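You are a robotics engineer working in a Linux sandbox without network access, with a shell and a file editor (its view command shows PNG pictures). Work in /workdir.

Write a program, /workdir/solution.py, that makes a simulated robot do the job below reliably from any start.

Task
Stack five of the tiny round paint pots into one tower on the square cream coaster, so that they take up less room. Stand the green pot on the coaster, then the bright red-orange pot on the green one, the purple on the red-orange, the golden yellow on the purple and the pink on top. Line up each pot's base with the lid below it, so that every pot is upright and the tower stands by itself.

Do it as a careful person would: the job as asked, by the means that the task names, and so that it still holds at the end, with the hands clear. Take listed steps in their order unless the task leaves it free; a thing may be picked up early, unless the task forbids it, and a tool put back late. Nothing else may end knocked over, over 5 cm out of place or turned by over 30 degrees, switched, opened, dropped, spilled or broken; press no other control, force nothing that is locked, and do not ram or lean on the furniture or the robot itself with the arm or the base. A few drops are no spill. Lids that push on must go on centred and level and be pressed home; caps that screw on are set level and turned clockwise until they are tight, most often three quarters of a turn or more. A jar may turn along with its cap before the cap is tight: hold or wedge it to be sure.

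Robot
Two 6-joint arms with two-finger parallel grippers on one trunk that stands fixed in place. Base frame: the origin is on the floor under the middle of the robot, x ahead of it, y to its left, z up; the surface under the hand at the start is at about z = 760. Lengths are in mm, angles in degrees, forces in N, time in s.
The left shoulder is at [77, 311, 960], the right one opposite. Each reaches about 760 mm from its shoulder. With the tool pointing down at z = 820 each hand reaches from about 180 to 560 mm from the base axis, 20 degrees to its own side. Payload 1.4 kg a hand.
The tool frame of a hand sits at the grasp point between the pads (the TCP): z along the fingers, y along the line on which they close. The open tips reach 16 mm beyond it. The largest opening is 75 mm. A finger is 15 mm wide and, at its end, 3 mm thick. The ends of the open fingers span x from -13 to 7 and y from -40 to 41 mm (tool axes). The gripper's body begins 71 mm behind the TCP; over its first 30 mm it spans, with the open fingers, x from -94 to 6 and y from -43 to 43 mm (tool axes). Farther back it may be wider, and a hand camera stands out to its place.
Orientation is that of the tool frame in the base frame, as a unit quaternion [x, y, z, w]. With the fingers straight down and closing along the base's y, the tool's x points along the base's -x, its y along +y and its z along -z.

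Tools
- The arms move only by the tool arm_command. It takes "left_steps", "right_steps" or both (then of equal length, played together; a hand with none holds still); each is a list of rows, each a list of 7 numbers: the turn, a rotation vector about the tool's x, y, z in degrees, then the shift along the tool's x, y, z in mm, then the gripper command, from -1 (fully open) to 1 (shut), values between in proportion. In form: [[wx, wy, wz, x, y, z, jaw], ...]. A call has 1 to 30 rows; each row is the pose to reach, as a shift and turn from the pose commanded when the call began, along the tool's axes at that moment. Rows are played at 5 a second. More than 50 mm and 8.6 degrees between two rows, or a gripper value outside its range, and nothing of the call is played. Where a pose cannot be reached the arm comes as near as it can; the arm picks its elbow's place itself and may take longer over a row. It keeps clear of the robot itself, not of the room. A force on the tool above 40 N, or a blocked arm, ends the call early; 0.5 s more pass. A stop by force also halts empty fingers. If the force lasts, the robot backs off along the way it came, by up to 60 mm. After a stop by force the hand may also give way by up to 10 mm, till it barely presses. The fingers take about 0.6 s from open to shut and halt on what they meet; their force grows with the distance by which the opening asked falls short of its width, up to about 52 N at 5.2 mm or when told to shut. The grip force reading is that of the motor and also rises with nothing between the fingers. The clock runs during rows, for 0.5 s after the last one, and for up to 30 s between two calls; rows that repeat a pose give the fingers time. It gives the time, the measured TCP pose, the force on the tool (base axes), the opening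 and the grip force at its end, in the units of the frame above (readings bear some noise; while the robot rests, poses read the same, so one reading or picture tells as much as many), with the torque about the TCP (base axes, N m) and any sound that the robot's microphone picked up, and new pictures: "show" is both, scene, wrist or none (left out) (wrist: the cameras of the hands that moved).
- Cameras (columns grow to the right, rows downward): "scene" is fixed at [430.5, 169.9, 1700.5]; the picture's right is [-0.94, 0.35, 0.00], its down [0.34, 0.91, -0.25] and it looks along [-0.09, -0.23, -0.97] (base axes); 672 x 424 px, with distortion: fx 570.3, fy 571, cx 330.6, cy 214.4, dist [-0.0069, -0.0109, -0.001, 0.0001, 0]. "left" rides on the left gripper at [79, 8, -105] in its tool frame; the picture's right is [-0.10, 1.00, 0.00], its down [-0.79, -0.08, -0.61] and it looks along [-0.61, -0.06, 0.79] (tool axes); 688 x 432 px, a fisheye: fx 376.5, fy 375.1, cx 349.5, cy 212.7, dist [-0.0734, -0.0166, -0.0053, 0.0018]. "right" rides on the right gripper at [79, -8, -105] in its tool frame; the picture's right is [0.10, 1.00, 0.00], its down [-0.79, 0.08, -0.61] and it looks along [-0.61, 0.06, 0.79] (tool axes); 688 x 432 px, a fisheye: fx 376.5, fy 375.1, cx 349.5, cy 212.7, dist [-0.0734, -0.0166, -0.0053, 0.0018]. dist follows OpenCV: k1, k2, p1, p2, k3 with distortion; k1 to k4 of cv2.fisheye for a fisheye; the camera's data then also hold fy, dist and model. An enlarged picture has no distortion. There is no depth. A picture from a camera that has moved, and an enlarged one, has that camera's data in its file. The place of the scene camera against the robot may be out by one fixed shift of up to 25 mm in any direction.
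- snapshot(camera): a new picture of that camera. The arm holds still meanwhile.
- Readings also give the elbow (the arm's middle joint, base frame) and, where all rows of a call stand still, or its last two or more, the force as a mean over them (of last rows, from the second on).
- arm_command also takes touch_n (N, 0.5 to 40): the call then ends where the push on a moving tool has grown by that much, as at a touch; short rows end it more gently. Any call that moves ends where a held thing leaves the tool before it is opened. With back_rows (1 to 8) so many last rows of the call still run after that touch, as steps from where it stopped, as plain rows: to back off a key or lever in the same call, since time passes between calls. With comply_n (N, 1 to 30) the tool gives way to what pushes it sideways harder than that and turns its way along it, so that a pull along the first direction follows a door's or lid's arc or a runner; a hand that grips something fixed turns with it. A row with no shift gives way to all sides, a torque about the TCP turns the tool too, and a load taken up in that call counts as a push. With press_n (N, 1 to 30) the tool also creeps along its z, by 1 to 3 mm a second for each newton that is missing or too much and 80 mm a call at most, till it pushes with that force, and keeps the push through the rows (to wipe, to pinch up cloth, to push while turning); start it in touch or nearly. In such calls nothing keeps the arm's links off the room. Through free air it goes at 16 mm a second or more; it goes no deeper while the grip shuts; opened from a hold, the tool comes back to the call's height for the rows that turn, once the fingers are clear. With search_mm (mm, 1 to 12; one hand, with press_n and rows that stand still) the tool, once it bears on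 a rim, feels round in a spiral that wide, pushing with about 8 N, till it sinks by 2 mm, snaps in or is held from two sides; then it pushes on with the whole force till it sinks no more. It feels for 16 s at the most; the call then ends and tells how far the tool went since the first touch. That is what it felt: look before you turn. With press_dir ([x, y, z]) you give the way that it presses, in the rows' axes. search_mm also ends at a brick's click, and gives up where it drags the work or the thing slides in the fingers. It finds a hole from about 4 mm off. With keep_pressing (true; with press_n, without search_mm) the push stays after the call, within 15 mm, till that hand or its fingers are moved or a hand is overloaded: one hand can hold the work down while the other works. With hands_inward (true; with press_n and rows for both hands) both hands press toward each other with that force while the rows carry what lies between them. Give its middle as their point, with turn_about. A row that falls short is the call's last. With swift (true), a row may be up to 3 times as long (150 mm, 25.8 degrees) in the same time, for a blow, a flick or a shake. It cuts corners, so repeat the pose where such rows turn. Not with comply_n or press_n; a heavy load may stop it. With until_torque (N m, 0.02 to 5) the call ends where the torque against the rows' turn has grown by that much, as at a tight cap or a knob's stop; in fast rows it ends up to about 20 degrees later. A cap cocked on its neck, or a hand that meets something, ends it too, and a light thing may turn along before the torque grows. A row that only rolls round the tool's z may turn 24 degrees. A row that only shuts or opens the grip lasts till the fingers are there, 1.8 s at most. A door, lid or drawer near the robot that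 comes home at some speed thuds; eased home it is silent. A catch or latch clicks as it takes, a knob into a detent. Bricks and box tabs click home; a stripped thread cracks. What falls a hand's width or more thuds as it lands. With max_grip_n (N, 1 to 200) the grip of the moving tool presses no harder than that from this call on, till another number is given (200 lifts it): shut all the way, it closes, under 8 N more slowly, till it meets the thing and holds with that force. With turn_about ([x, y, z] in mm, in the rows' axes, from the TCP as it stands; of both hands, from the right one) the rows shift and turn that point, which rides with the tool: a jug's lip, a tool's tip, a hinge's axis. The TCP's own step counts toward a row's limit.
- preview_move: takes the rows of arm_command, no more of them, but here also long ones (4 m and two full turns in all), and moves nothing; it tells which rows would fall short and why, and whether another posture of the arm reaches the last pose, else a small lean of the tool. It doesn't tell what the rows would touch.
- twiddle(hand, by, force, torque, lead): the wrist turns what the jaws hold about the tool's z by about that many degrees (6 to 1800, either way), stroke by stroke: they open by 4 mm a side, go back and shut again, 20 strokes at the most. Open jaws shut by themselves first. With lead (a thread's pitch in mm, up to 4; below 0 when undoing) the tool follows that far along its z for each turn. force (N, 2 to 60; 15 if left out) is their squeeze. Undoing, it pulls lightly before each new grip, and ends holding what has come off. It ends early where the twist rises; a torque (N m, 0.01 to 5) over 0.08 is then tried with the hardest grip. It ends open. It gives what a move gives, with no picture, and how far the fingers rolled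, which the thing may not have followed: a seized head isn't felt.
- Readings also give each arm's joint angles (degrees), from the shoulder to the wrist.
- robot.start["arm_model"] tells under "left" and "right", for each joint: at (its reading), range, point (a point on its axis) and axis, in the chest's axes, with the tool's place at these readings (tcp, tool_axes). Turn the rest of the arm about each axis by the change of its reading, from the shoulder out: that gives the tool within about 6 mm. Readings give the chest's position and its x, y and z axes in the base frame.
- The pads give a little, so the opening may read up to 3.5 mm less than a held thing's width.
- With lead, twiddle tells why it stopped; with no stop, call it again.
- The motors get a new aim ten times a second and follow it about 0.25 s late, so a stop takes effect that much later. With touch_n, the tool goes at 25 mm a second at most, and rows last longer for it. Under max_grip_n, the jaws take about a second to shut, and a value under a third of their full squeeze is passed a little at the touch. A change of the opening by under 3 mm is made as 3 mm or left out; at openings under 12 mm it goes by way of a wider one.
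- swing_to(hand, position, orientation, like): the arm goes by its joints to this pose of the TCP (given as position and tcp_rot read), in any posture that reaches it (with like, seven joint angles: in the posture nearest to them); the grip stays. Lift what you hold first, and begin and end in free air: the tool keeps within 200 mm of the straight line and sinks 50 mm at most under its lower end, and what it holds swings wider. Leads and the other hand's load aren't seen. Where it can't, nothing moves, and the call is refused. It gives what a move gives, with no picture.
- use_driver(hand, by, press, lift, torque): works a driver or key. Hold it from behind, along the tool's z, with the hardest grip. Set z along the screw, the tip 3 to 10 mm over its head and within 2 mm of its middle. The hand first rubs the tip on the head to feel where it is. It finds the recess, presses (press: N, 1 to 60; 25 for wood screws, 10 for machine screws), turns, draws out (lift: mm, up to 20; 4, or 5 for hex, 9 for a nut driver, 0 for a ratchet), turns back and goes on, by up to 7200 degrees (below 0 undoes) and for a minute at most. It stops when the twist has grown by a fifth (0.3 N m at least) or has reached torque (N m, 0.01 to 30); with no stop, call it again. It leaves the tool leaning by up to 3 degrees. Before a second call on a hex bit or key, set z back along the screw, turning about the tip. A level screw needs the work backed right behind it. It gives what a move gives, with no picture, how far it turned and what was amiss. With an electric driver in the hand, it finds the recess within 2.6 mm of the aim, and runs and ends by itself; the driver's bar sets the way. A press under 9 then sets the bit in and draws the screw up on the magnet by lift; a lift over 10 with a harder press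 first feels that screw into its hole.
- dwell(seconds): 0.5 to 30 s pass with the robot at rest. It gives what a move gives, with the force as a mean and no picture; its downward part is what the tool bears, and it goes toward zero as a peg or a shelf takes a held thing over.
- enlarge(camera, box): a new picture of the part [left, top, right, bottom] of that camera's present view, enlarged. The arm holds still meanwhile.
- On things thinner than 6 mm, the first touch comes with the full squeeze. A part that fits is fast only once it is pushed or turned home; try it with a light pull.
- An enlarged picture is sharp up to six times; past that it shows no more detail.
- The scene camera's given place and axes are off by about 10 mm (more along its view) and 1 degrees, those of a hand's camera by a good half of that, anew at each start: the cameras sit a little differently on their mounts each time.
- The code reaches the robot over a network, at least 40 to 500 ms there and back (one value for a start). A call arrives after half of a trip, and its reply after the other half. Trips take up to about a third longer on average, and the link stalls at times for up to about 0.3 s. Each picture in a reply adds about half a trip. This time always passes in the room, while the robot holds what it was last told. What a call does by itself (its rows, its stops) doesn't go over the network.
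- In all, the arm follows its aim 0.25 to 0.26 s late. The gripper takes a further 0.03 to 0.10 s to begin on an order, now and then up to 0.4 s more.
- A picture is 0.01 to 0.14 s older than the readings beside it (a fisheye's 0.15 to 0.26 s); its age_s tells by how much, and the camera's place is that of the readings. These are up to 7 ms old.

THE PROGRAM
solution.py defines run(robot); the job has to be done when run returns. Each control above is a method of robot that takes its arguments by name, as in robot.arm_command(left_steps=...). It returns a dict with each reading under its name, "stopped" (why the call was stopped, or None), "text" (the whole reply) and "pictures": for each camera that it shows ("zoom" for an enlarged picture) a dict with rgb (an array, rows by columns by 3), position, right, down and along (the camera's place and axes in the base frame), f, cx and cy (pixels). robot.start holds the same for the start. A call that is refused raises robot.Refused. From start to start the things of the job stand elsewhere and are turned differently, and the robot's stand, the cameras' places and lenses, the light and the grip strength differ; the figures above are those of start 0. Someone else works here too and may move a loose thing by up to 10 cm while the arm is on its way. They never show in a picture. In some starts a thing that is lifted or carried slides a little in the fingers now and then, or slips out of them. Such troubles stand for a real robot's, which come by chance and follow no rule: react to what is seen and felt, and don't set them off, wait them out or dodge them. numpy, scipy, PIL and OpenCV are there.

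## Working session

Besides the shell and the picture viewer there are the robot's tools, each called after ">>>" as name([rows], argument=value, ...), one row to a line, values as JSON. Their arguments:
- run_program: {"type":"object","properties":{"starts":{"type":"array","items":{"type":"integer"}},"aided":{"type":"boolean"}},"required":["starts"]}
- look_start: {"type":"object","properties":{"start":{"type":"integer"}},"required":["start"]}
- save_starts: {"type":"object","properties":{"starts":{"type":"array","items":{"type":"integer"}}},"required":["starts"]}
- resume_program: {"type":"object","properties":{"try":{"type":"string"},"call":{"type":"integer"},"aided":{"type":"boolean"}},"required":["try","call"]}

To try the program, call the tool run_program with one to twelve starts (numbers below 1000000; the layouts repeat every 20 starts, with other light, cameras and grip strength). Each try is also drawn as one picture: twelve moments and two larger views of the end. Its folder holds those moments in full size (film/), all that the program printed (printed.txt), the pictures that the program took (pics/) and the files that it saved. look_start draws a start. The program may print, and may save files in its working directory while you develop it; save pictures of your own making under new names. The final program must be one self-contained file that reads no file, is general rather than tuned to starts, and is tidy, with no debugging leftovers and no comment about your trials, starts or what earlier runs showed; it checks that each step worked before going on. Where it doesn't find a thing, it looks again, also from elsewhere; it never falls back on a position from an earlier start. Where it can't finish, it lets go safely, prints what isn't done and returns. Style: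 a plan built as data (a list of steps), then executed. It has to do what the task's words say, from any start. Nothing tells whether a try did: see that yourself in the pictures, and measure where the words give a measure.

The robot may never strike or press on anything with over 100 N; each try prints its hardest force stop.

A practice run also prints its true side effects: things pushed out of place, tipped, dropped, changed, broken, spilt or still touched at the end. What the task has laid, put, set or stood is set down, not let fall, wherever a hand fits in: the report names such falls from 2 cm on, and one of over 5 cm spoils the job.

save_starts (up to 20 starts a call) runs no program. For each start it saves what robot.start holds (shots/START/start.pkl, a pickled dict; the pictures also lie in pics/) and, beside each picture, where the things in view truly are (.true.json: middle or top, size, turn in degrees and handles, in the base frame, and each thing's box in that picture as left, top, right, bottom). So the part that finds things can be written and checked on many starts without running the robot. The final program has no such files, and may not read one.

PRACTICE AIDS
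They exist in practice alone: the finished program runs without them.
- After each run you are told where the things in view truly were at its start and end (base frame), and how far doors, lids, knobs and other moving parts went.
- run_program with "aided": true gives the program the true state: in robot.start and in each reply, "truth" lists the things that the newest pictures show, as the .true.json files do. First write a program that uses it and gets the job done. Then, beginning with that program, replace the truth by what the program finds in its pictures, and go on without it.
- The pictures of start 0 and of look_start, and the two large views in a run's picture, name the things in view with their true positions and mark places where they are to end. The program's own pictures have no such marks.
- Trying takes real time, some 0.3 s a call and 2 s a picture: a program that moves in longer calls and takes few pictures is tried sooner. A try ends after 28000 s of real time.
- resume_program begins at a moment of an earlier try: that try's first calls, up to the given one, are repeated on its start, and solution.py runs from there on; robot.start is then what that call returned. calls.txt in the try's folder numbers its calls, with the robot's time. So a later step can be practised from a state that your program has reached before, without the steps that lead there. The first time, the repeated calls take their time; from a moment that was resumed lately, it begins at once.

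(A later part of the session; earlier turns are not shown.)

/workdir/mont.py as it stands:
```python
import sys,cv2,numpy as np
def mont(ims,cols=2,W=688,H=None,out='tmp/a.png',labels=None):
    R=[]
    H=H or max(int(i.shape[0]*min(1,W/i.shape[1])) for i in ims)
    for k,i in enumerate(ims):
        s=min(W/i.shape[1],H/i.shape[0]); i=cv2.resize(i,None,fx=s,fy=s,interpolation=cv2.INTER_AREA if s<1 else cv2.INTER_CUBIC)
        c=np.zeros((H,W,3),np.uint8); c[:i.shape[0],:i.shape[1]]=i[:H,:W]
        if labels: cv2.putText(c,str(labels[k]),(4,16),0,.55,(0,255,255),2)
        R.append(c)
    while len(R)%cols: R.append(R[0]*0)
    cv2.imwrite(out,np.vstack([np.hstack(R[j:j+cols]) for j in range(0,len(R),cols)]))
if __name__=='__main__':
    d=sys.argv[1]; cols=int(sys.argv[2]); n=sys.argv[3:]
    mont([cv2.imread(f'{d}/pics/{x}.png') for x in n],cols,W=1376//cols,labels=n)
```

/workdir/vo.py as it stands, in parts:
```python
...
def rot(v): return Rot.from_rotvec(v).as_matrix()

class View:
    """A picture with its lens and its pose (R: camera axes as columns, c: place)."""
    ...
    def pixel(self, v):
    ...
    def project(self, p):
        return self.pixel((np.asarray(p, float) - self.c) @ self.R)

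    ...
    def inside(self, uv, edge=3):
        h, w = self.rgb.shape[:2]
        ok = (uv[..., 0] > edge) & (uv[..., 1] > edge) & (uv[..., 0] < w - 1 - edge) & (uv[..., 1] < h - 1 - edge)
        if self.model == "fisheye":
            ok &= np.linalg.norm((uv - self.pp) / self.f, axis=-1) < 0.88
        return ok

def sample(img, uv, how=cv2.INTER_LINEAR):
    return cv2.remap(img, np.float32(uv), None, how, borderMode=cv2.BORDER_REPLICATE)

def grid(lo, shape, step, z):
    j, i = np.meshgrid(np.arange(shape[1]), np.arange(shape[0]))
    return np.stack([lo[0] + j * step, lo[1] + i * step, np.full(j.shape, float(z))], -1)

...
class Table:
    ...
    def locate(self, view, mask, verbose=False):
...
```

View /workdir/tmp/a.png

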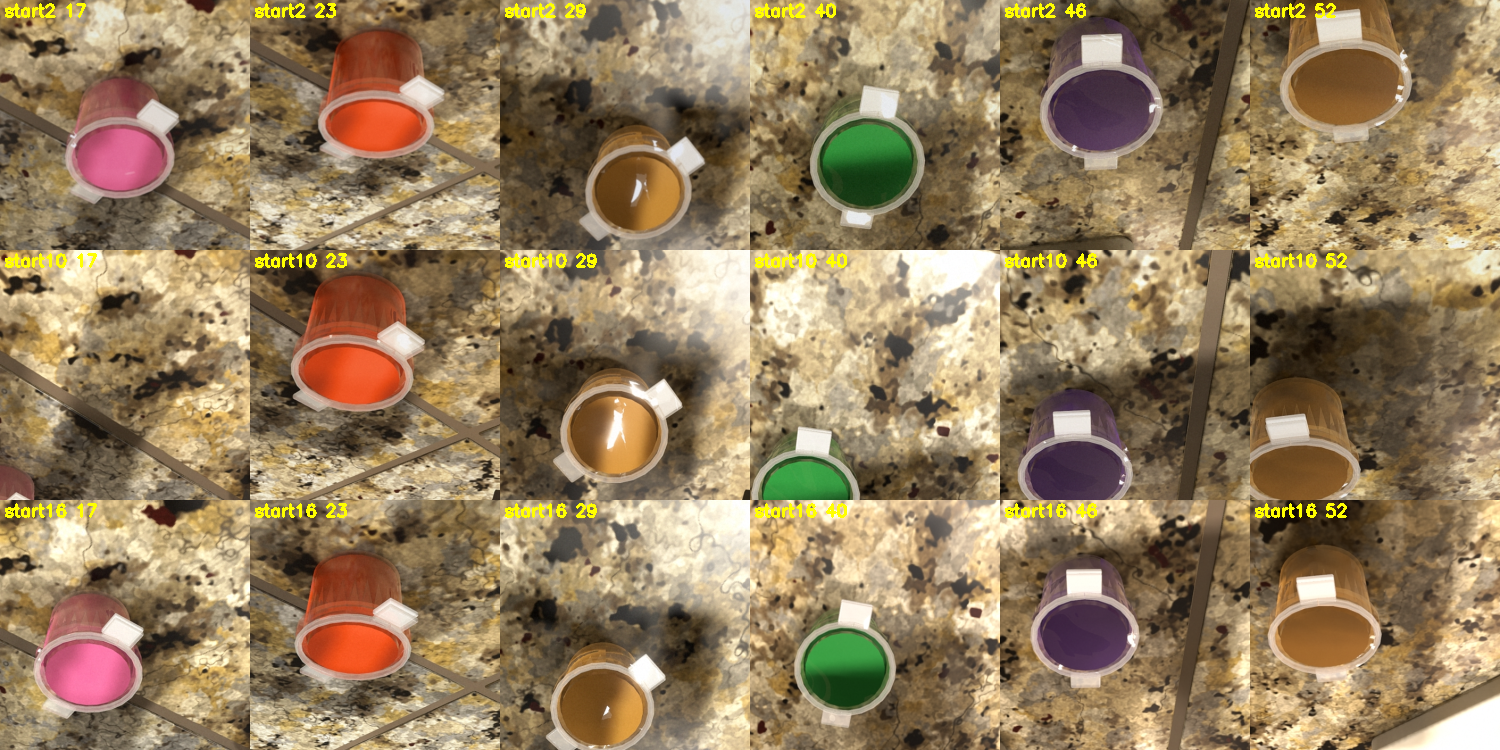

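```bash
cd /workdir && cat > an4.py <<'EOF'
import sys,pickle,time,json
from vo import *
from mont import mont
np.set_printoptions(precision=2,suppress=True,linewidth=200)
def adjust(s,V):
    def res(x):
        out=[];Rs=rot(np.r_[x[:2],0]/100)
        for j,(v,uv,P) in enumerate(V):
            r=(P-s.c)@Rs.T; P2=s.c+r*((760-s.c[2])/r[:,2:]); y=x[2+6*j:8+6*j]
            out.append((v.pixel((P2-v.c-y[3:])@(rot(y[:3]/100)@v.R))-uv).ravel())
        return np.concatenate(out)
    x=least_squares(res,np.zeros(2+6*len(V)),loss='soft_l1',f_scale=.2).x
    return rot(np.r_[x[:2],0]/100)
def load(d):
    L=pickle.load(open(f'runs/{d}/log.pkl','rb'))
    sv=[View(list(o['pictures'].values())[0]) for n,k,o in L if k.get('camera')=='scene']
    for it in range(2):
        T=Table(sv,760); V=[]; W={}
        for i,(n,k,o) in enumerate(L):
            if n=='snapshot' and k['camera']!='scene':
                v=View(o['pictures'][k['camera']]); v.h=k['camera']
                mask=np.uint8(cv2.GaussianBlur(v.rgb.max(2),(0,0),4)>55)
                if T.locate(v,mask)>150:
                    uv,P=T.last; g=np.linalg.norm(v.project(P)-uv,axis=1)<1.5
                    V.append((v,uv[g],P[g])); W[i]=v
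        if it==0:
            Rs=adjust(sv[0],V)
            for s in sv: s.R=Rs@s.R
    Z={}
    for i,(n,k,o) in enumerate(L):
        if n=='enlarge' and i-1 in W:
            z=View(o['pictures']['zoom']); z.R,z.c=W[i-1].R,W[i-1].c; Z[i]=z
    return L,sv,T,W,Z
if __name__=='__main__':
    for d in sys.argv[1:]: pickle.dump(load(d),open(f'tmp/{d}.pkl','wb'))
EOF
python3 an4.py 003_start2 003_start3 & python3 an4.py 003_start10 003_start16; wait; cat > an5.py <<'EOF'
from an4 import *
ims=[]
for d in ['003_start2','003_start16']:
    L,sv,T,W,Z=pickle.load(open(f'tmp/{d}.pkl','rb'))
    tr={t['name']:t for t in L[5][2]['truth']}
    for i,n in zip([17,23,29,40,46,52],['pink','orange','yellow','green','purple','yellow']):
        z=Z[i]; P=np.array(tr[n+' paint pot']['centre'])
        # start from told pose offset
        off=np.mean([ (w.c-w.c_told)[:2] for w in W.values()],0)
        G=grid(P[:2]+off-35,(700,700),.1,780); top=sample(z.rgb,z.project(G))
        g=cv2.GaussianBlur(top.min(2),(0,0),2)
        c=cv2.HoughCircles(g,cv2.HOUGH_GRADIENT,1,200,param1=30,param2=15,minRadius=100,maxRadius=116)[0,0]
        x,y=int(c[0]),int(c[1]); top=np.pad(top,((200,200),(200,200),(0,0)))[y:y+400,x:x+400].copy()
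        for r in (100,110,120,130): 
            for a in range(0,360,15): cv2.circle(top,(int(200+r*np.cos(np.radians(a))),int(200+r*np.sin(np.radians(a)))),1,(0,0,255),-1)
        print(d,n,c*.1,P[:2]+off-35+c[:2]*.1-P[:2]); ims.append(top[:,:,::-1])
mont(ims,4,W=375,H=375)
EOF
python3 an5.py
```

```text
003_start2 pink [30.75 47.45 11.54] [-1.88  6.95]
003_start2 orange [28.65 47.95 11.54] [-3.98  7.45]
003_start2 yellow [30.85 45.95 10.43] [-1.78  5.45]
003_start2 green [30.55 45.25 10.51] [-2.08  4.75]
003_start2 purple [29.85 46.35 11.43] [-2.78  5.85]
003_start2 yellow [30.35 46.25 11.43] [-2.28  5.75]
003_start16 pink [35.05 35.35 11.54] [-6.01 -2.19]
003_start16 orange [35.15 35.75 10.66] [-5.91 -1.79]
003_start16 yellow [31.95 33.15 11.54] [-9.11 -4.39]
003_start16 green [32.15 34.05 10.66] [-8.91 -3.49]
003_start16 purple [32.75 35.95 10.66] [-8.31 -1.59]
003_start16 yellow [31.85 33.15 11.43] [-9.21 -4.39]
```

View /workdir/tmp/a.png

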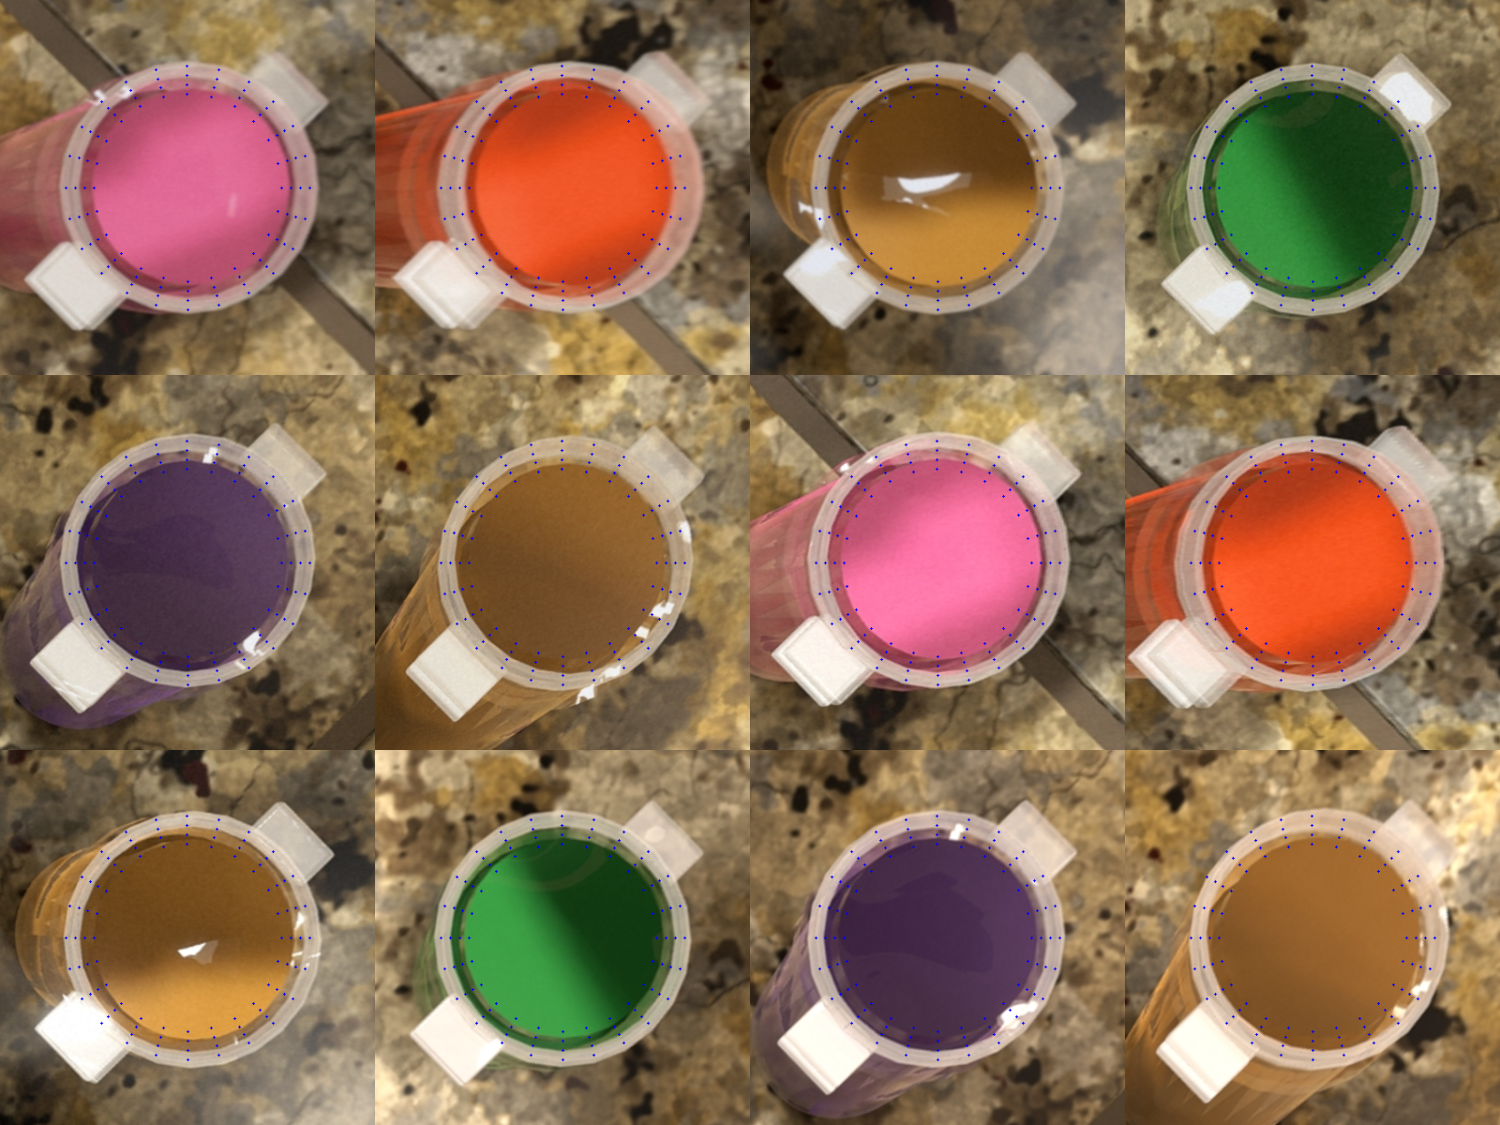

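```bash
cd /workdir && python3 - <<'EOF'
import pickle,cv2
from mont import mont
ims=[];lab=[]
for d in ['003_start2','003_start3','003_start10','003_start16']:
    L=pickle.load(open(f'runs/{d}/log.pkl','rb'))
    for i in (12,35):
        ims.append(L[i][2]['pictures']['zoom']['rgb'][:,:,::-1].copy());lab.append(f'{d[4:]} {i}'); print(ims[-1].shape,L[i][2]['pictures']['zoom']['f'])
mont(ims,2,W=688,labels=lab)
EOF
```

```text
(688, 688, 3) 840.6
(688, 688, 3) 840.6
(688, 688, 3) 840.6
(688, 688, 3) 840.6
(688, 688, 3) 840.6
(688, 688, 3) 840.6
(688, 688, 3) 840.6
(688, 688, 3) 840.6
```

View /workdir/tmp/a.png

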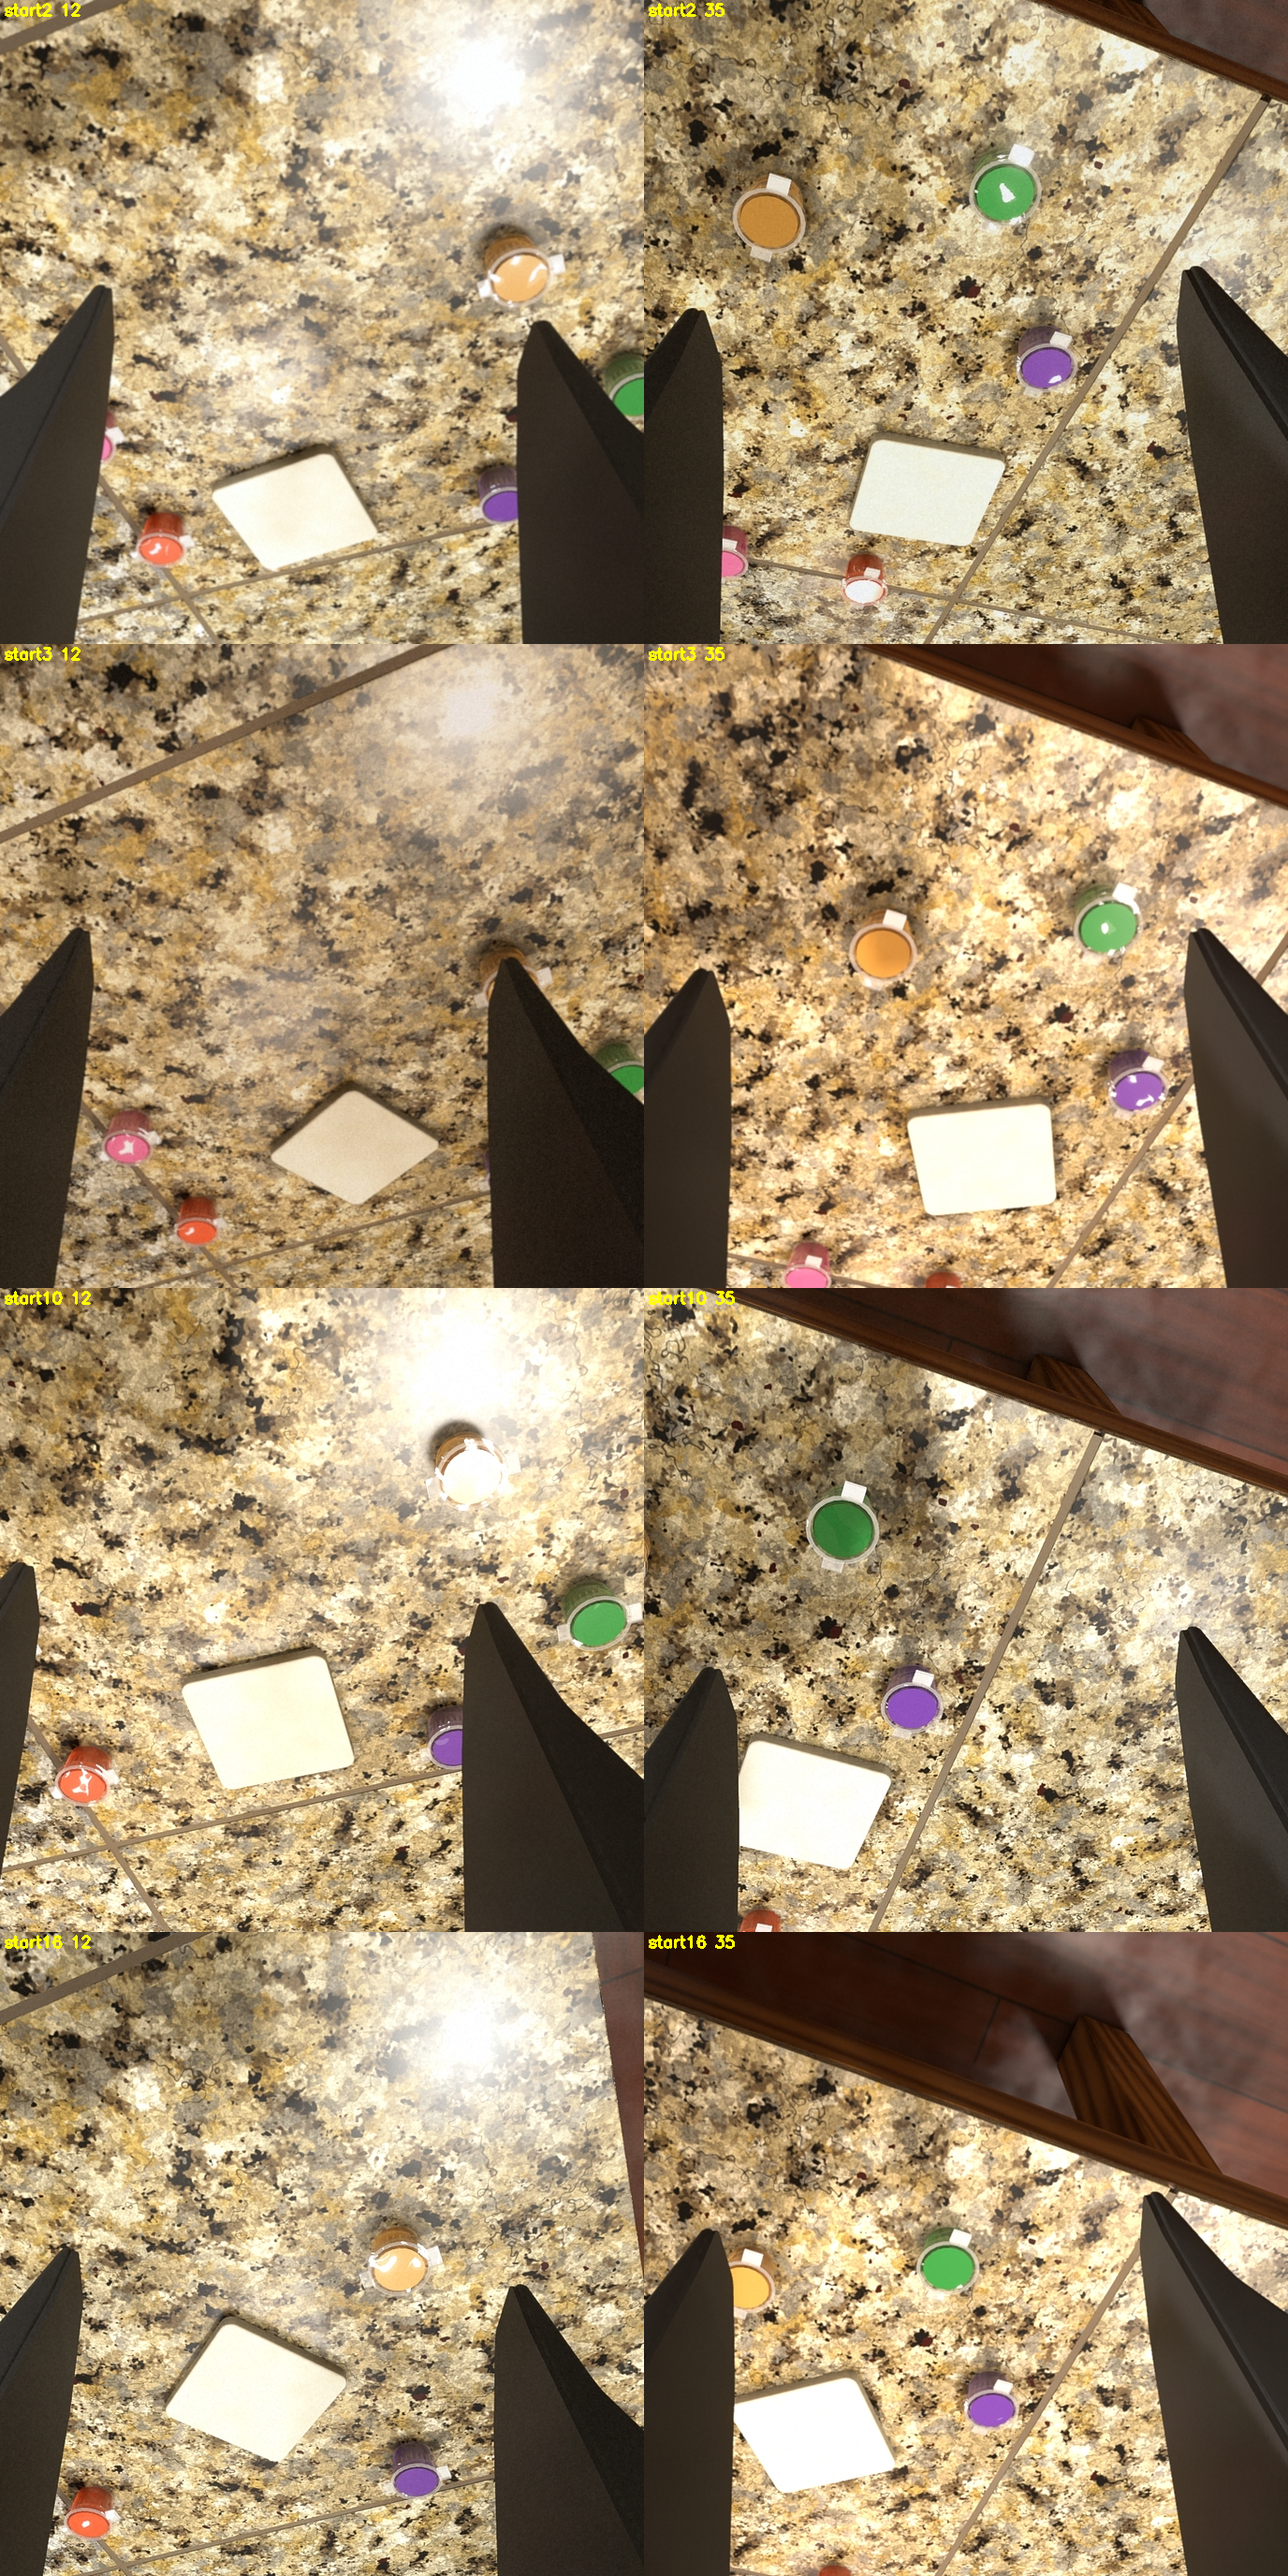

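```bash
cd /workdir && df -h . | tail -1 && cat > lid.py <<'EOF'
from vo import *
UP=np.array([0,0,1.])
RING_R=11.7; RING_DEPTH=1.0; RING_OUT=13.4
def unit(v): return v/np.linalg.norm(v,axis=-1,keepdims=True)
def plane_axes(n):
    a=unit(np.cross([0,1,0],n)) if abs(n[1])<.9 else unit(np.cross(n,[1,0,0]))
    return a,np.cross(n,a)
def flatten(view,centre,normal,span,step):
    a,b=plane_axes(normal); t=np.arange(-span,span+step/2,step)
    P=centre+t[None,:,None]*a+t[:,None,None]*b
    uv=view.project(P)
    return sample(view.rgb,uv),P,view.inside(uv)
def paleness(rgb): return np.log(np.float32(rgb).min(-1)+20)
def ring_score(rgb,step):
    g=cv2.GaussianBlur(paleness(rgb),(0,0),max(.4/step,.6))
    gy,gx=np.gradient(g,step)
    size=np.hypot(gx,gy)+.06
    t=np.arange(-int(14/step),int(14/step)+1)*step
    x,y=np.meshgrid(t,t); r=np.hypot(x,y)+1e-6
    w=np.exp(-.5*((r-RING_R+.2)/.35)**2); w/=w.sum()
    return cv2.filter2D(gx/size,-1,w*x/r)+cv2.filter2D(gy/size,-1,w*y/r)
def fit_ring(view,centre,normal,free,radius=None,depth=None,verbose=False):
    """free: 'xy', 'place', 'all'"""
    radius=radius or RING_R; depth=RING_DEPTH if depth is None else depth
    pale=paleness(cv2.GaussianBlur(view.rgb,(0,0),.8))
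    ang=np.linspace(0,2*np.pi,120,endpoint=False)
    for span in (1.2,.7,.45):
        a,b=plane_axes(normal)
        out=np.cos(ang)[:,None]*a+np.sin(ang)[:,None]*b
        drop=depth*(out@(view.c-centre)<0)
        t=np.arange(-span-.1,span+.11,.04)
        uv=view.project((centre-drop[:,None]*normal)[:,None]+out[:,None]*(radius+t)[None,:,None])
        g=np.gradient(cv2.GaussianBlur(sample(pale,uv),(0,0),2,sigmaY=.01),.04,axis=1)
        k=g.argmax(1); i=np.arange(len(k))
        ok=(k>2)&(k<len(t)-3)&(g[i,k]>.25)&view.inside(uv[i,k])
        if ok.sum()<30: return None
        rays=view.rays(uv[i,k][ok])@view.R.T
        along=unit(centre-view.c)
        def pose(x):
            x=np.r_[x,np.zeros(5-len(x))]
            return centre+x[0]*a+x[1]*b+x[2]*along,unit(normal+x[3]/12*a+x[4]/12*b)
        def miss(x):
            c,n=pose(x); c=c-drop[ok,None]*n
            p=view.c+rays*(((c-view.c)@n)/(rays@n))[:,None]
            return np.linalg.norm(p-c,axis=1)-radius
        r=least_squares(miss,np.zeros({'xy':2,'place':3,'all':5}[free]),loss='cauchy',f_scale=span/6)
        centre,normal=pose(r.x)
    full=np.full(120,np.nan); full[ok]=r.fun
    return centre,normal,(np.abs(r.fun)<.2).sum()/120,full,np.arctan2(np.cross(view.c-centre,out)@normal,out@(view.c-centre))
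EOF
cat > an6.py <<'EOF'
from an4 import *
from lid import *
import lid
D={}
for d in ['003_start2','003_start3','003_start10','003_start16']:
    L,sv,T,W,Z=pickle.load(open(f'tmp/{d}.pkl','rb'))
    tr={t['name']:t for t in L[5][2]['truth']}
    off=np.mean([ (w.c-w.c_told)[:2] for w in W.values()],0)
    A=[];B=[]
    for n in ['pink','orange','yellow','green','purple']:
        P=np.array(tr[n+' paint pot']['centre']); c0=np.r_[P[:2]+off,780]
        for i,z in [(f's{j}',s) for j,s in enumerate(sv[1:])]+list(Z.items()):
            rgb,G,ok=flatten(z,c0,UP,35,.25); s=ring_score(rgb,.25)*ok
            k=np.unravel_index(s.argmax(),s.shape)
            if s.max()<.4: continue
            r=fit_ring(z,G[k],UP,'xy')
            if r is None or r[2]<.5: print('   weak',n,i,s.max(),r and r[2]); continue
            if str(i)[0]=='s': A.append(P[:2]);B.append(r[0][:2])
            D.setdefault(d,{}).setdefault(n,[]).append((i,z,G[k]))
    M,_=cv2.estimateAffinePartial2D(np.float32(A),np.float32(B),method=cv2.LMEDS); sc=np.hypot(*M[:,0]); print(d,'map scale',round(sc,4))
    for n in D[d]:
        for i,z,g in D[d][n]:
            z.c=np.array([480,0,760])+(z.c-[480,0,760])/sc; g[:2]=np.array([480,0])+(g[:2]-[480,0])/sc; sc_=1
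            z.c0=getattr(z,'c0',z.c); z.c=z.c0
    for n in D[d]:
        for j,(i,z,g) in enumerate(D[d][n]):
            rgb,G,ok=flatten(z,g,UP,20,.25); s=ring_score(rgb,.25)*ok; g=G[np.unravel_index(s.argmax(),s.shape)]
            D[d][n][j]=(i,z,g)
            r=fit_ring(z,g,UP,'xy'); r2=fit_ring(z,g,UP,'place'); r3=fit_ring(z,g,UP,'all')
            v=z.c-g
            if np.linalg.norm(v)<200: print(f'{n:7s}{i!s:3s} D{np.linalg.norm(v):.0f} ang{np.degrees(np.arccos(unit(v)[2])):.0f} s{s.max():.2f}',r[0][:2],f'q{r[2]:.2f}',r2[0],f'q{r2[2]:.2f}',r3[0][2].round(2),np.degrees(r3[1][:2]).round(1),f'q{r3[2]:.2f}')
pickle.dump(D,open('tmp/D.pkl','wb'))
EOF
python3 an6.py
```

```text
/dev/vda        252G  2.0G   80G   3% /
   weak pink 35 0.42236644 0.2916666666666667
   weak orange 12 0.7821692 0.425
   weak orange 35 0.49898872 0.225
   weak yellow s0 0.6107935 None
   weak yellow s2 0.63590586 None
   weak green s0 0.6542045 None
   weak green s2 0.6631824 None
   weak purple 12 0.52537197 0.425
003_start2 map scale 0.9966
pink   17  D154 ang45 s0.81 [ 528.49 -113.55] q0.53 [ 526.07 -113.23  782.74] q0.92 782.09 [-0.5  0.1] q0.95
orange 23  D147 ang58 s0.87 [584.89 -56.77] q0.69 [583.45 -56.77 780.89] q0.95 781.74 [ 0.5 -0.2] q0.93
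yellow 29  D156 ang29 s0.89 [365.77  19.51] q0.53 [364.51  19.19 782.92] q0.94 777.62 [-0.4 -5.2] q0.87
yellow 52  D130 ang50 s0.84 [365.75  19.7 ] q0.53 [364.16  21.22 782.08] q0.82 781.79 [-0.4 -0.5] q0.77
green  40  D146 ang28 s0.89 [393.57 104.26] q0.53 [392.49 104.82 783.01] q0.96 781.77 [-1.6  0.7] q0.98
purple 46  D139 ang42 s0.81 [478.12  90.84] q0.69 [477.73  91.16 780.61] q0.68 777.96 [-3.4 -0.2] q0.78
   weak pink 12 0.49980348 0.225
   weak pink 35 0.43407834 None
   weak orange 12 0.78444004 0.425
   weak orange 23 0.6813846 0.43333333333333335
   weak yellow s0 0.48450655 0.4083333333333333
   weak yellow s2 0.45983434 0.425
   weak yellow 12 0.44786382 0.2916666666666667
   weak green s3 0.47308284 0.475
   weak purple 35 0.6520445 0.45
003_start3 map scale 0.9878
yellow 52  D134 ang52 s0.88 [420.55  58.09] q0.56 [419.46  59.49 781.53] q0.88 782.23 [ 0.3 -0.3] q0.91
green  40  D151 ang26 s0.89 [447.97 143.13] q0.49 [447.06 143.77 782.95] q0.95 781.75 [-1.2  1.2] q0.97
purple 46  D143 ang42 s0.86 [532.69 130.12] q0.70 [532.74 130.08 779.91] q0.69 780.31 [-2.2 -1.6] q0.74
   weak pink 17 0.40395963 0.3
   weak green s2 0.7968867 0.49166666666666664
   weak purple s0 0.7323283 0.375
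   weak purple s2 0.7266761 0.43333333333333335
   weak purple 12 0.48237455 0.4583333333333333
003_start10 map scale 0.981
orange 23  D139 ang56 s0.88 [ 548.07 -103.1 ] q0.54 [ 545.28 -102.33  781.98] q0.99 782.63 [ 0.5 -0.1] q0.95
yellow 29  D155 ang26 s0.86 [328.1  -24.07] q0.46 [326.68 -24.37 783.87] q0.96 782.53 [-2.  -0.3] q0.96
yellow 52  D137 ang56 s0.86 [328.48 -24.03] q0.48 [326.87 -22.12 781.81] q0.85 782.49 [ 0.2 -0.3] q0.86
green  40  D152 ang29 s0.89 [356.78  61.04] q0.59 [357.44  60.62 778.55] q0.67 778.59 [-4.5 -2.1] q0.82
purple 46  D144 ang47 s0.86 [441.72  46.55] q0.61 [440.79  47.53 781.4 ] q0.69 782.1 [-0.9 -1.3] q0.70
   weak pink s2 0.5904668 None
   weak pink 17 0.71529496 0.425
   weak orange s0 0.650102 0.49166666666666664
   weak orange 17 0.42185533 0.2833333333333333
   weak yellow s1 0.57975805 0.35833333333333334
   weak yellow s3 0.5863652 0.275
   weak yellow 12 0.43469027 0.375
   weak yellow 35 0.53099924 0.44166666666666665
   weak yellow 52 0.8807734 0.45
   weak green s1 0.48117498 0.15833333333333333
   weak green s3 0.48074567 0.175
   weak purple s0 0.69747174 0.35833333333333334
   weak purple s2 0.70201683 0.325
   weak purple 12 0.7860036 0.4666666666666667Traceback (most recent call last):
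  File "/workdir/an6.py", line 20, in <module>
    M,_=cv2.estimateAffinePartial2D(np.float32(A),np.float32(B),method=cv2.LMEDS); sc=np.hypot(*M[:,0]); print(d,'map scale',round(sc,4))
                                                                                                ~^^^^^
TypeError: 'NoneType' object is not subscriptable
```

```bash
cd /workdir && cat > an7.py <<'EOF'
from an4 import *
from lid import *
ims=[]
for d,sc in [('003_start2',.9966),('003_start10',.981)]:
    L,sv,T,W,Z=pickle.load(open(f'tmp/{d}.pkl','rb'))
    tr={t['name']:t for t in L[5][2]['truth']}
    off=np.mean([ (w.c-w.c_told)[:2] for w in W.values()],0)
    for i,n in zip([17,23,29,40,46,52],['pink','orange','yellow','green','purple','yellow']):
        z=Z[i]; z.c=np.array([480,0,760])+(z.c-[480,0,760])/sc
        c0=np.r_[np.array(tr[n+' paint pot']['centre'])[:2]+off,780]
        rgb,G,ok=flatten(z,c0,UP,35,.2); s=ring_score(rgb,.2)*ok
        if s.max()<.6: continue
        c=G[np.unravel_index(s.argmax(),s.shape)]
        c=fit_ring(z,c,UP,'xy',radius=11.95)[0]
        a0=np.arctan2(*(z.c-c)[1::-1]); a=a0+np.linspace(-np.pi/2,1.5*np.pi,680); r=np.arange(9.5,15,.025)
        P=c+r[:,None,None]*np.stack([np.cos(a),np.sin(a),0*a],-1)[None]
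        im=sample(z.rgb,z.project(P),cv2.INTER_CUBIC)[:,:,::-1].copy()
        for rr in (10,11,12,13,14): im[int((rr-9.5)/.025),::10]=(255,0,0)
        ims.append(im)
mont(ims[:10],2,W=688,H=224)
EOF
python3 an7.py
```

```text
(no output)
```

View /workdir/tmp/a.png

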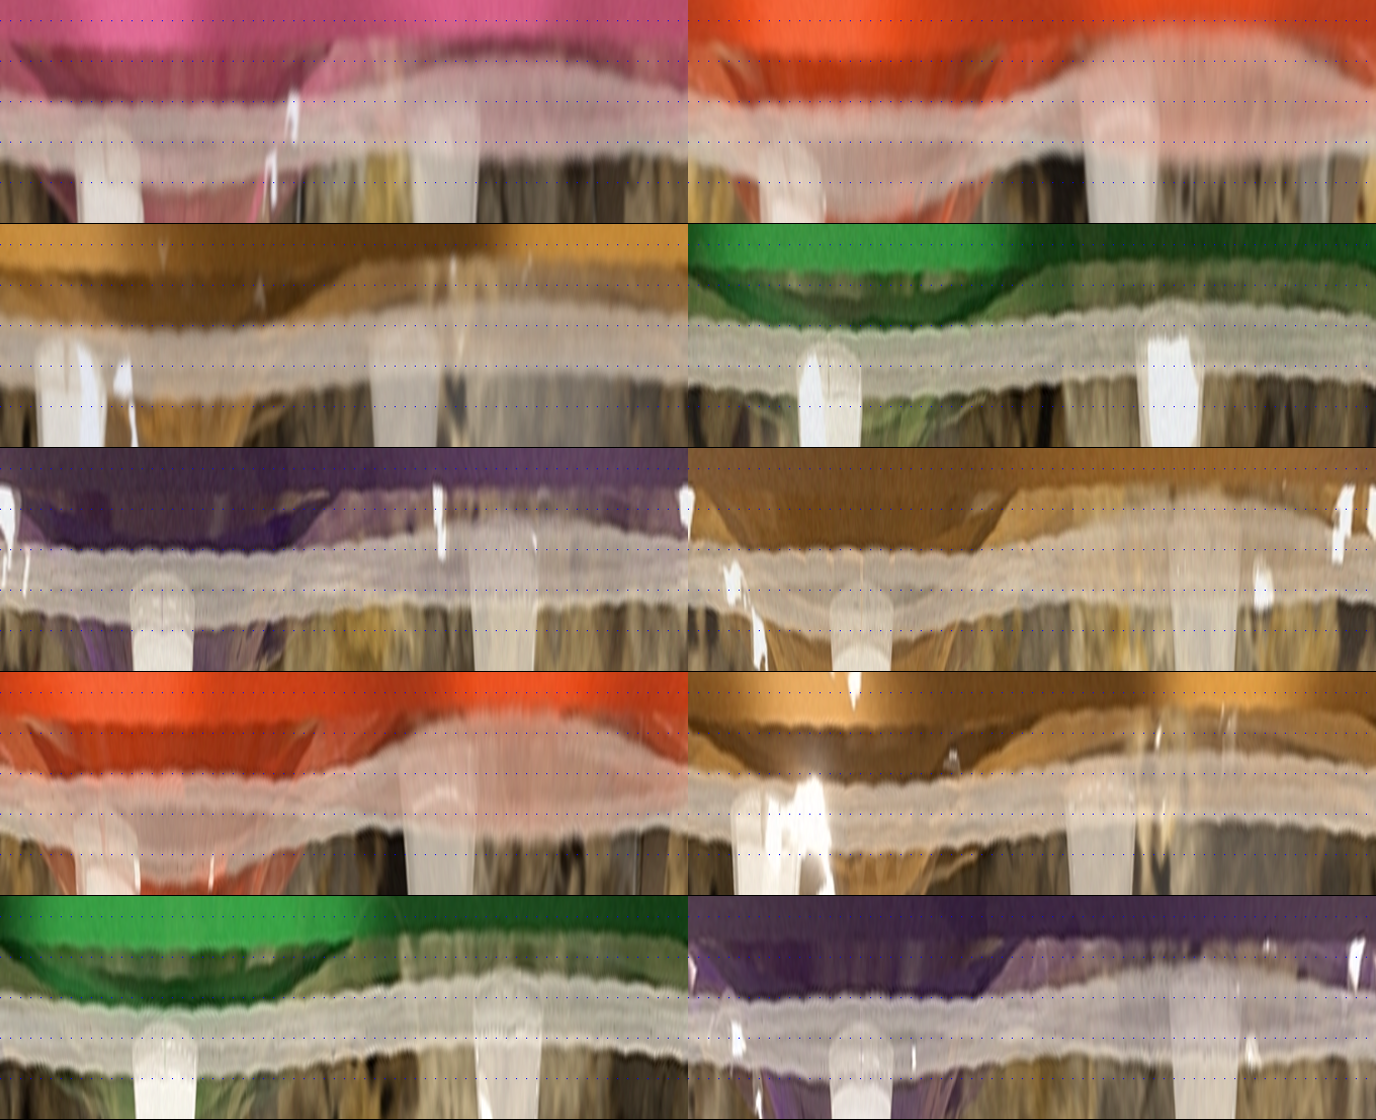

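```bash
cd /workdir && cat > lid.py <<'EOF'
from vo import *
UP=np.array([0,0,1.])
RING_R=12.65; RING_T=.75
def unit(v): return v/np.linalg.norm(v,axis=-1,keepdims=True)
def plane_axes(n):
    a=unit(np.cross([0,1,0],n)) if abs(n[1])<.9 else unit(np.cross(n,[1,0,0]))
    return a,np.cross(n,a)
def flatten(view,centre,normal,span,step):
    a,b=plane_axes(normal); t=np.arange(-span,span+step/2,step)
    P=centre+t[None,:,None]*a+t[:,None,None]*b
    uv=view.project(P)
    return sample(view.rgb,uv),P,view.inside(uv)
def paleness(rgb): return np.log(np.float32(rgb).min(-1)+20)
def ring_score(rgb,step,slant):
    g=cv2.GaussianBlur(paleness(rgb),(0,0),max(.3/step,.5))
    gy,gx=np.gradient(g,step)
    size=np.hypot(gx,gy)+.06
    t=np.arange(-int(16/step),int(16/step)+1)*step
    x,y=np.meshgrid(t,t); r=np.hypot(x,y)+1e-6
    half=RING_T*np.hypot(1,(x*slant[0]+y*slant[1])/r)
    w=np.exp(-.5*((r-RING_R+half)/.3)**2); w/=w.sum()
    return cv2.filter2D(gx/size,-1,w*x/r)+cv2.filter2D(gy/size,-1,w*y/r)
def slant(view,centre,normal):
    d=view.c-centre
    return np.array(plane_axes(normal))@d/(d@normal)
def fit_ring(view,centre,normal,free,R=None,Tt=None):
    R=R or RING_R; Tt=Tt or RING_T
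    pale=paleness(cv2.GaussianBlur(view.rgb,(0,0),.7))
    ang=np.tile(np.linspace(0,2*np.pi,120,endpoint=False),2); side=np.repeat([-1.,1.],120)
    for span in (.7,.5,.35):
        a,b=plane_axes(normal)
        out=np.cos(ang)[:,None]*a+np.sin(ang)[:,None]*b
        d=centre+R*out-view.c
        stretch=np.hypot(1,(d*out).sum(1)/(d@normal))
        t=np.arange(-span-.1,span+.11,.025)
        uv=view.project(centre+out[:,None]*(R+stretch[:,None]*(side[:,None]*Tt+t))[...,None])
        g=-side[:,None]*np.gradient(cv2.GaussianBlur(sample(pale,uv),(0,0),2,sigmaY=.01),.025,axis=1)
        k=g.argmax(1); i=np.arange(len(k))
        ok=(k>3)&(k<len(t)-4)&(g[i,k]>.3)&view.inside(uv[i,k])
        if ok.sum()<40: return None
        rays=view.rays(uv[i,k][ok])@view.R.T
        along=unit(centre-view.c)
        def pose(x):
            x=np.r_[x,np.zeros(5-len(x))]
            return centre+x[0]*a+x[1]*b+x[2]*along,unit(normal+x[3]/12*a+x[4]/12*b)
        def miss(x):
            c,n=pose(x)
            p=view.c+rays*(((c-view.c)@n)/(rays@n))[:,None]
            return (np.linalg.norm(p-c,axis=1)-R)/stretch[ok]-side[ok]*Tt
        r=least_squares(miss,np.zeros({'xy':2,'place':3,'all':5}[free]),loss='cauchy',f_scale=span/6)
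        centre,normal=pose(r.x)
    return centre,normal,(np.abs(r.fun)<.15).sum()/240,np.median(r.fun[side[ok]<0]),np.median(r.fun[side[ok]>0])
def find(z,c0,span=35,step=.25):
    rgb,G,ok=flatten(z,c0,UP,span,step); s=ring_score(rgb,step,slant(z,c0,UP))*ok
    return G[np.unravel_index(s.argmax(),s.shape)],s.max()
EOF
cat > an6.py <<'EOF'
from an4 import *
from lid import *
ZL=779.3
for d in ['003_start2','003_start3','003_start10','003_start16']:
    L,sv,T,W,Z=pickle.load(open(f'tmp/{d}.pkl','rb'))
    tr={t['name']:t for t in L[5][2]['truth']}
    off=np.mean([ (w.c-w.c_told)[:2] for w in W.values()],0)
    A=[];B=[];D=[]
    for n in ['pink','orange','yellow','green','purple']:
        P=np.array(tr[n+' paint pot']['centre']); c0=np.r_[P[:2]+off,ZL]
        for i,z in [(f's{j}',s) for j,s in enumerate(sv[1:])]+list(Z.items()):
            g,s=find(z,c0)
            if s<.55: continue
            if str(i)[0]=='s': A.append(P[:2]);B.append(g[:2])
            D.append((n,i,z,g))
    A=np.array(A);B=np.array(B); sc=np.linalg.norm(B-B.mean(0))/np.linalg.norm(A-A.mean(0)); print(d,'map scale',round(sc,4),len(A))
    O=np.array([480,0,760])
    for z in sv+list(Z.values()): z.c=O+(z.c-O)/sc
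    for n,i,z,g in D:
        g,s=find(z,g,20)
        r=fit_ring(z,g,UP,'xy'); r2=fit_ring(z,g,UP,'place'); r3=fit_ring(z,g,UP,'all')
        v=z.c-g
        if np.linalg.norm(v)<200: print(f'{n:7s}{i!s:3s} D{np.linalg.norm(v):.0f} ang{np.degrees(np.arccos(unit(v)[2])):.0f} s{s:.2f}',r[0][:2],f'q{r[2]:.2f}',r2[0],f'q{r2[2]:.2f} in{r2[3]:.2f} out{r2[4]:.2f}',r3[0][2].round(2),np.degrees(r3[1][:2]).round(1),f'q{r3[2]:.2f}')
        elif str(i)[0]=='s' and n in 'yellow green': print(f'{n:7s}{i!s:3s} s{s:.2f}',g[:2])
EOF
python3 an6.py
```

```text
003_start2 map scale 0.9937 6
pink   17  D155 ang45 s0.83 [ 529.19 -114.03] q0.65 [ 528.81 -113.99  779.69] q0.68 in-0.05 out0.16 780.11 [ 0.3 -0.3] q0.69
orange 23  D148 ang58 s0.91 [585.76 -57.1 ] q0.49 [584.51 -57.07 780.18] q0.53 in-0.13 out0.09 779.8 [ 0.6 -0.4] q0.58
yellow s0  s0.74 [365.37  19.25]
yellow s2  s0.75 [365.37  19.25]
yellow 29  D158 ang29 s0.89 [365.9   19.62] q0.62 [365.36  19.39 780.27] q0.67 in-0.09 out0.07 780.15 [ 0.1 -1.1] q0.68
yellow 52  D132 ang50 s0.84 [365.79  19.26] q0.65 [365.31  19.77 779.92] q0.79 in-0.07 out0.07 780.11 [ 0.3 -0.3] q0.77
green  s0  s0.66 [393.12 104.  ]
green  s2  s0.68 [393.12 104.  ]
green  40  D147 ang28 s0.90 [393.75 104.33] q0.62 [393.4  104.5  780.03] q0.79 in-0.05 out0.11 781.2 [ 0.8 -0.9] q0.75
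purple 46  D140 ang42 s0.81 [478.63  90.7 ] q0.61 [477.88  91.28 780.38] q0.87 in-0.05 out0.05 780.58 [ 0.1 -0.2] q0.87
003_start3 map scale 0.989 2
orange 23  D172 ang63 s0.78 [635.19 -17.94] q0.39 [639.68 -18.03 777.18] q0.53 in-0.06 out0.19 777.55 [-0.2 -0.9] q0.50
yellow 52  D135 ang52 s0.89 [420.98  57.58] q0.65 [420.74  57.87 779.64] q0.67 in-0.07 out0.10 780.05 [ 0.5 -0.8] q0.69
green  40  D152 ang26 s0.90 [448.32 142.68] q0.61 [448.42 142.6  779.01] q0.58 in-0.03 out0.20 781.29 [ 1.4 -1.2] q0.67
purple 46  D144 ang42 s0.84 [533.07 129.53] q0.66 [532.63 130.03 780.03] q0.84 in-0.07 out0.06 780.45 [ 0.3 -0.3] q0.80
003_start10 map scale 0.983 8
orange 23  D140 ang56 s0.90 [ 548.28 -102.53] q0.60 [ 547.44 -102.44  779.99] q0.63 in-0.09 out0.09 780.03 [ 0.6 -0.3] q0.73
yellow s0  s0.86 [328.52 -24.65]
yellow s2  s0.85 [328.52 -24.65]
yellow 29  D156 ang26 s0.88 [328.92 -24.08] q0.65 [328.53 -24.14 780.05] q0.77 in-0.06 out0.09 780.16 [ 0.  -0.8] q0.75
yellow 52  D138 ang56 s0.88 [329.01 -24.51] q0.60 [328.56 -23.94 779.82] q0.74 in-0.07 out0.09 780.0 [ 0.3 -0.4] q0.72
green  s0  s0.80 [357.02  60.35]
green  s2  s0.81 [357.02  60.35]
green  40  D153 ang30 s0.90 [357.44  60.48] q0.62 [357.08  60.75 780.07] q0.78 in-0.05 out0.10 781.29 [ 0.8 -0.7] q0.77
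purple 46  D145 ang47 s0.86 [442.22  46.04] q0.59 [441.58  46.72 780.23] q0.85 in-0.05 out0.06 780.5 [ 0.2 -0.4] q0.81
003_start16 map scale 1.0071 9
pink   17  D155 ang45 s0.82 [ 559.89 -157.6 ] q0.66 [ 559.   -157.36  780.28] q0.87 in-0.06 out0.05 780.48 [ 0.3 -0.1] q0.88
orange 23  D146 ang59 s0.90 [ 615.51 -100.18] q0.62 [ 614.63 -100.1   779.92] q0.65 in-0.09 out0.08 779.95 [ 0.6 -0.2] q0.71
yellow s1  s0.84 [394.94 -25.29]
yellow s3  s0.84 [395.19 -25.29]
yellow 29  D161 ang30 s0.87 [395.28 -25.06] q0.65 [394.66 -25.13 780.34] q0.85 in-0.07 out0.06 780.19 [-0.2 -0.5] q0.82
yellow 52  D151 ang52 s0.87 [395.35 -25.54] q0.57 [394.77 -24.84 780.09] q0.70 in-0.08 out0.09 780.52 [ 0.5 -0.6] q0.72
green  s1  s0.64 [422.19  59.96]
green  s3  s0.64 [422.19  59.96]
green  40  D166 ang25 s0.90 [422.66  59.93] q0.62 [422.29  60.09 780.04] q0.65 in-0.08 out0.11 781.4 [ 1.2 -1. ] q0.72
purple 46  D157 ang41 s0.81 [507.58  46.83] q0.70 [507.08  47.29 780.08] q0.82 in-0.05 out0.05 780.37 [ 0.4 -0. ] q0.82
```

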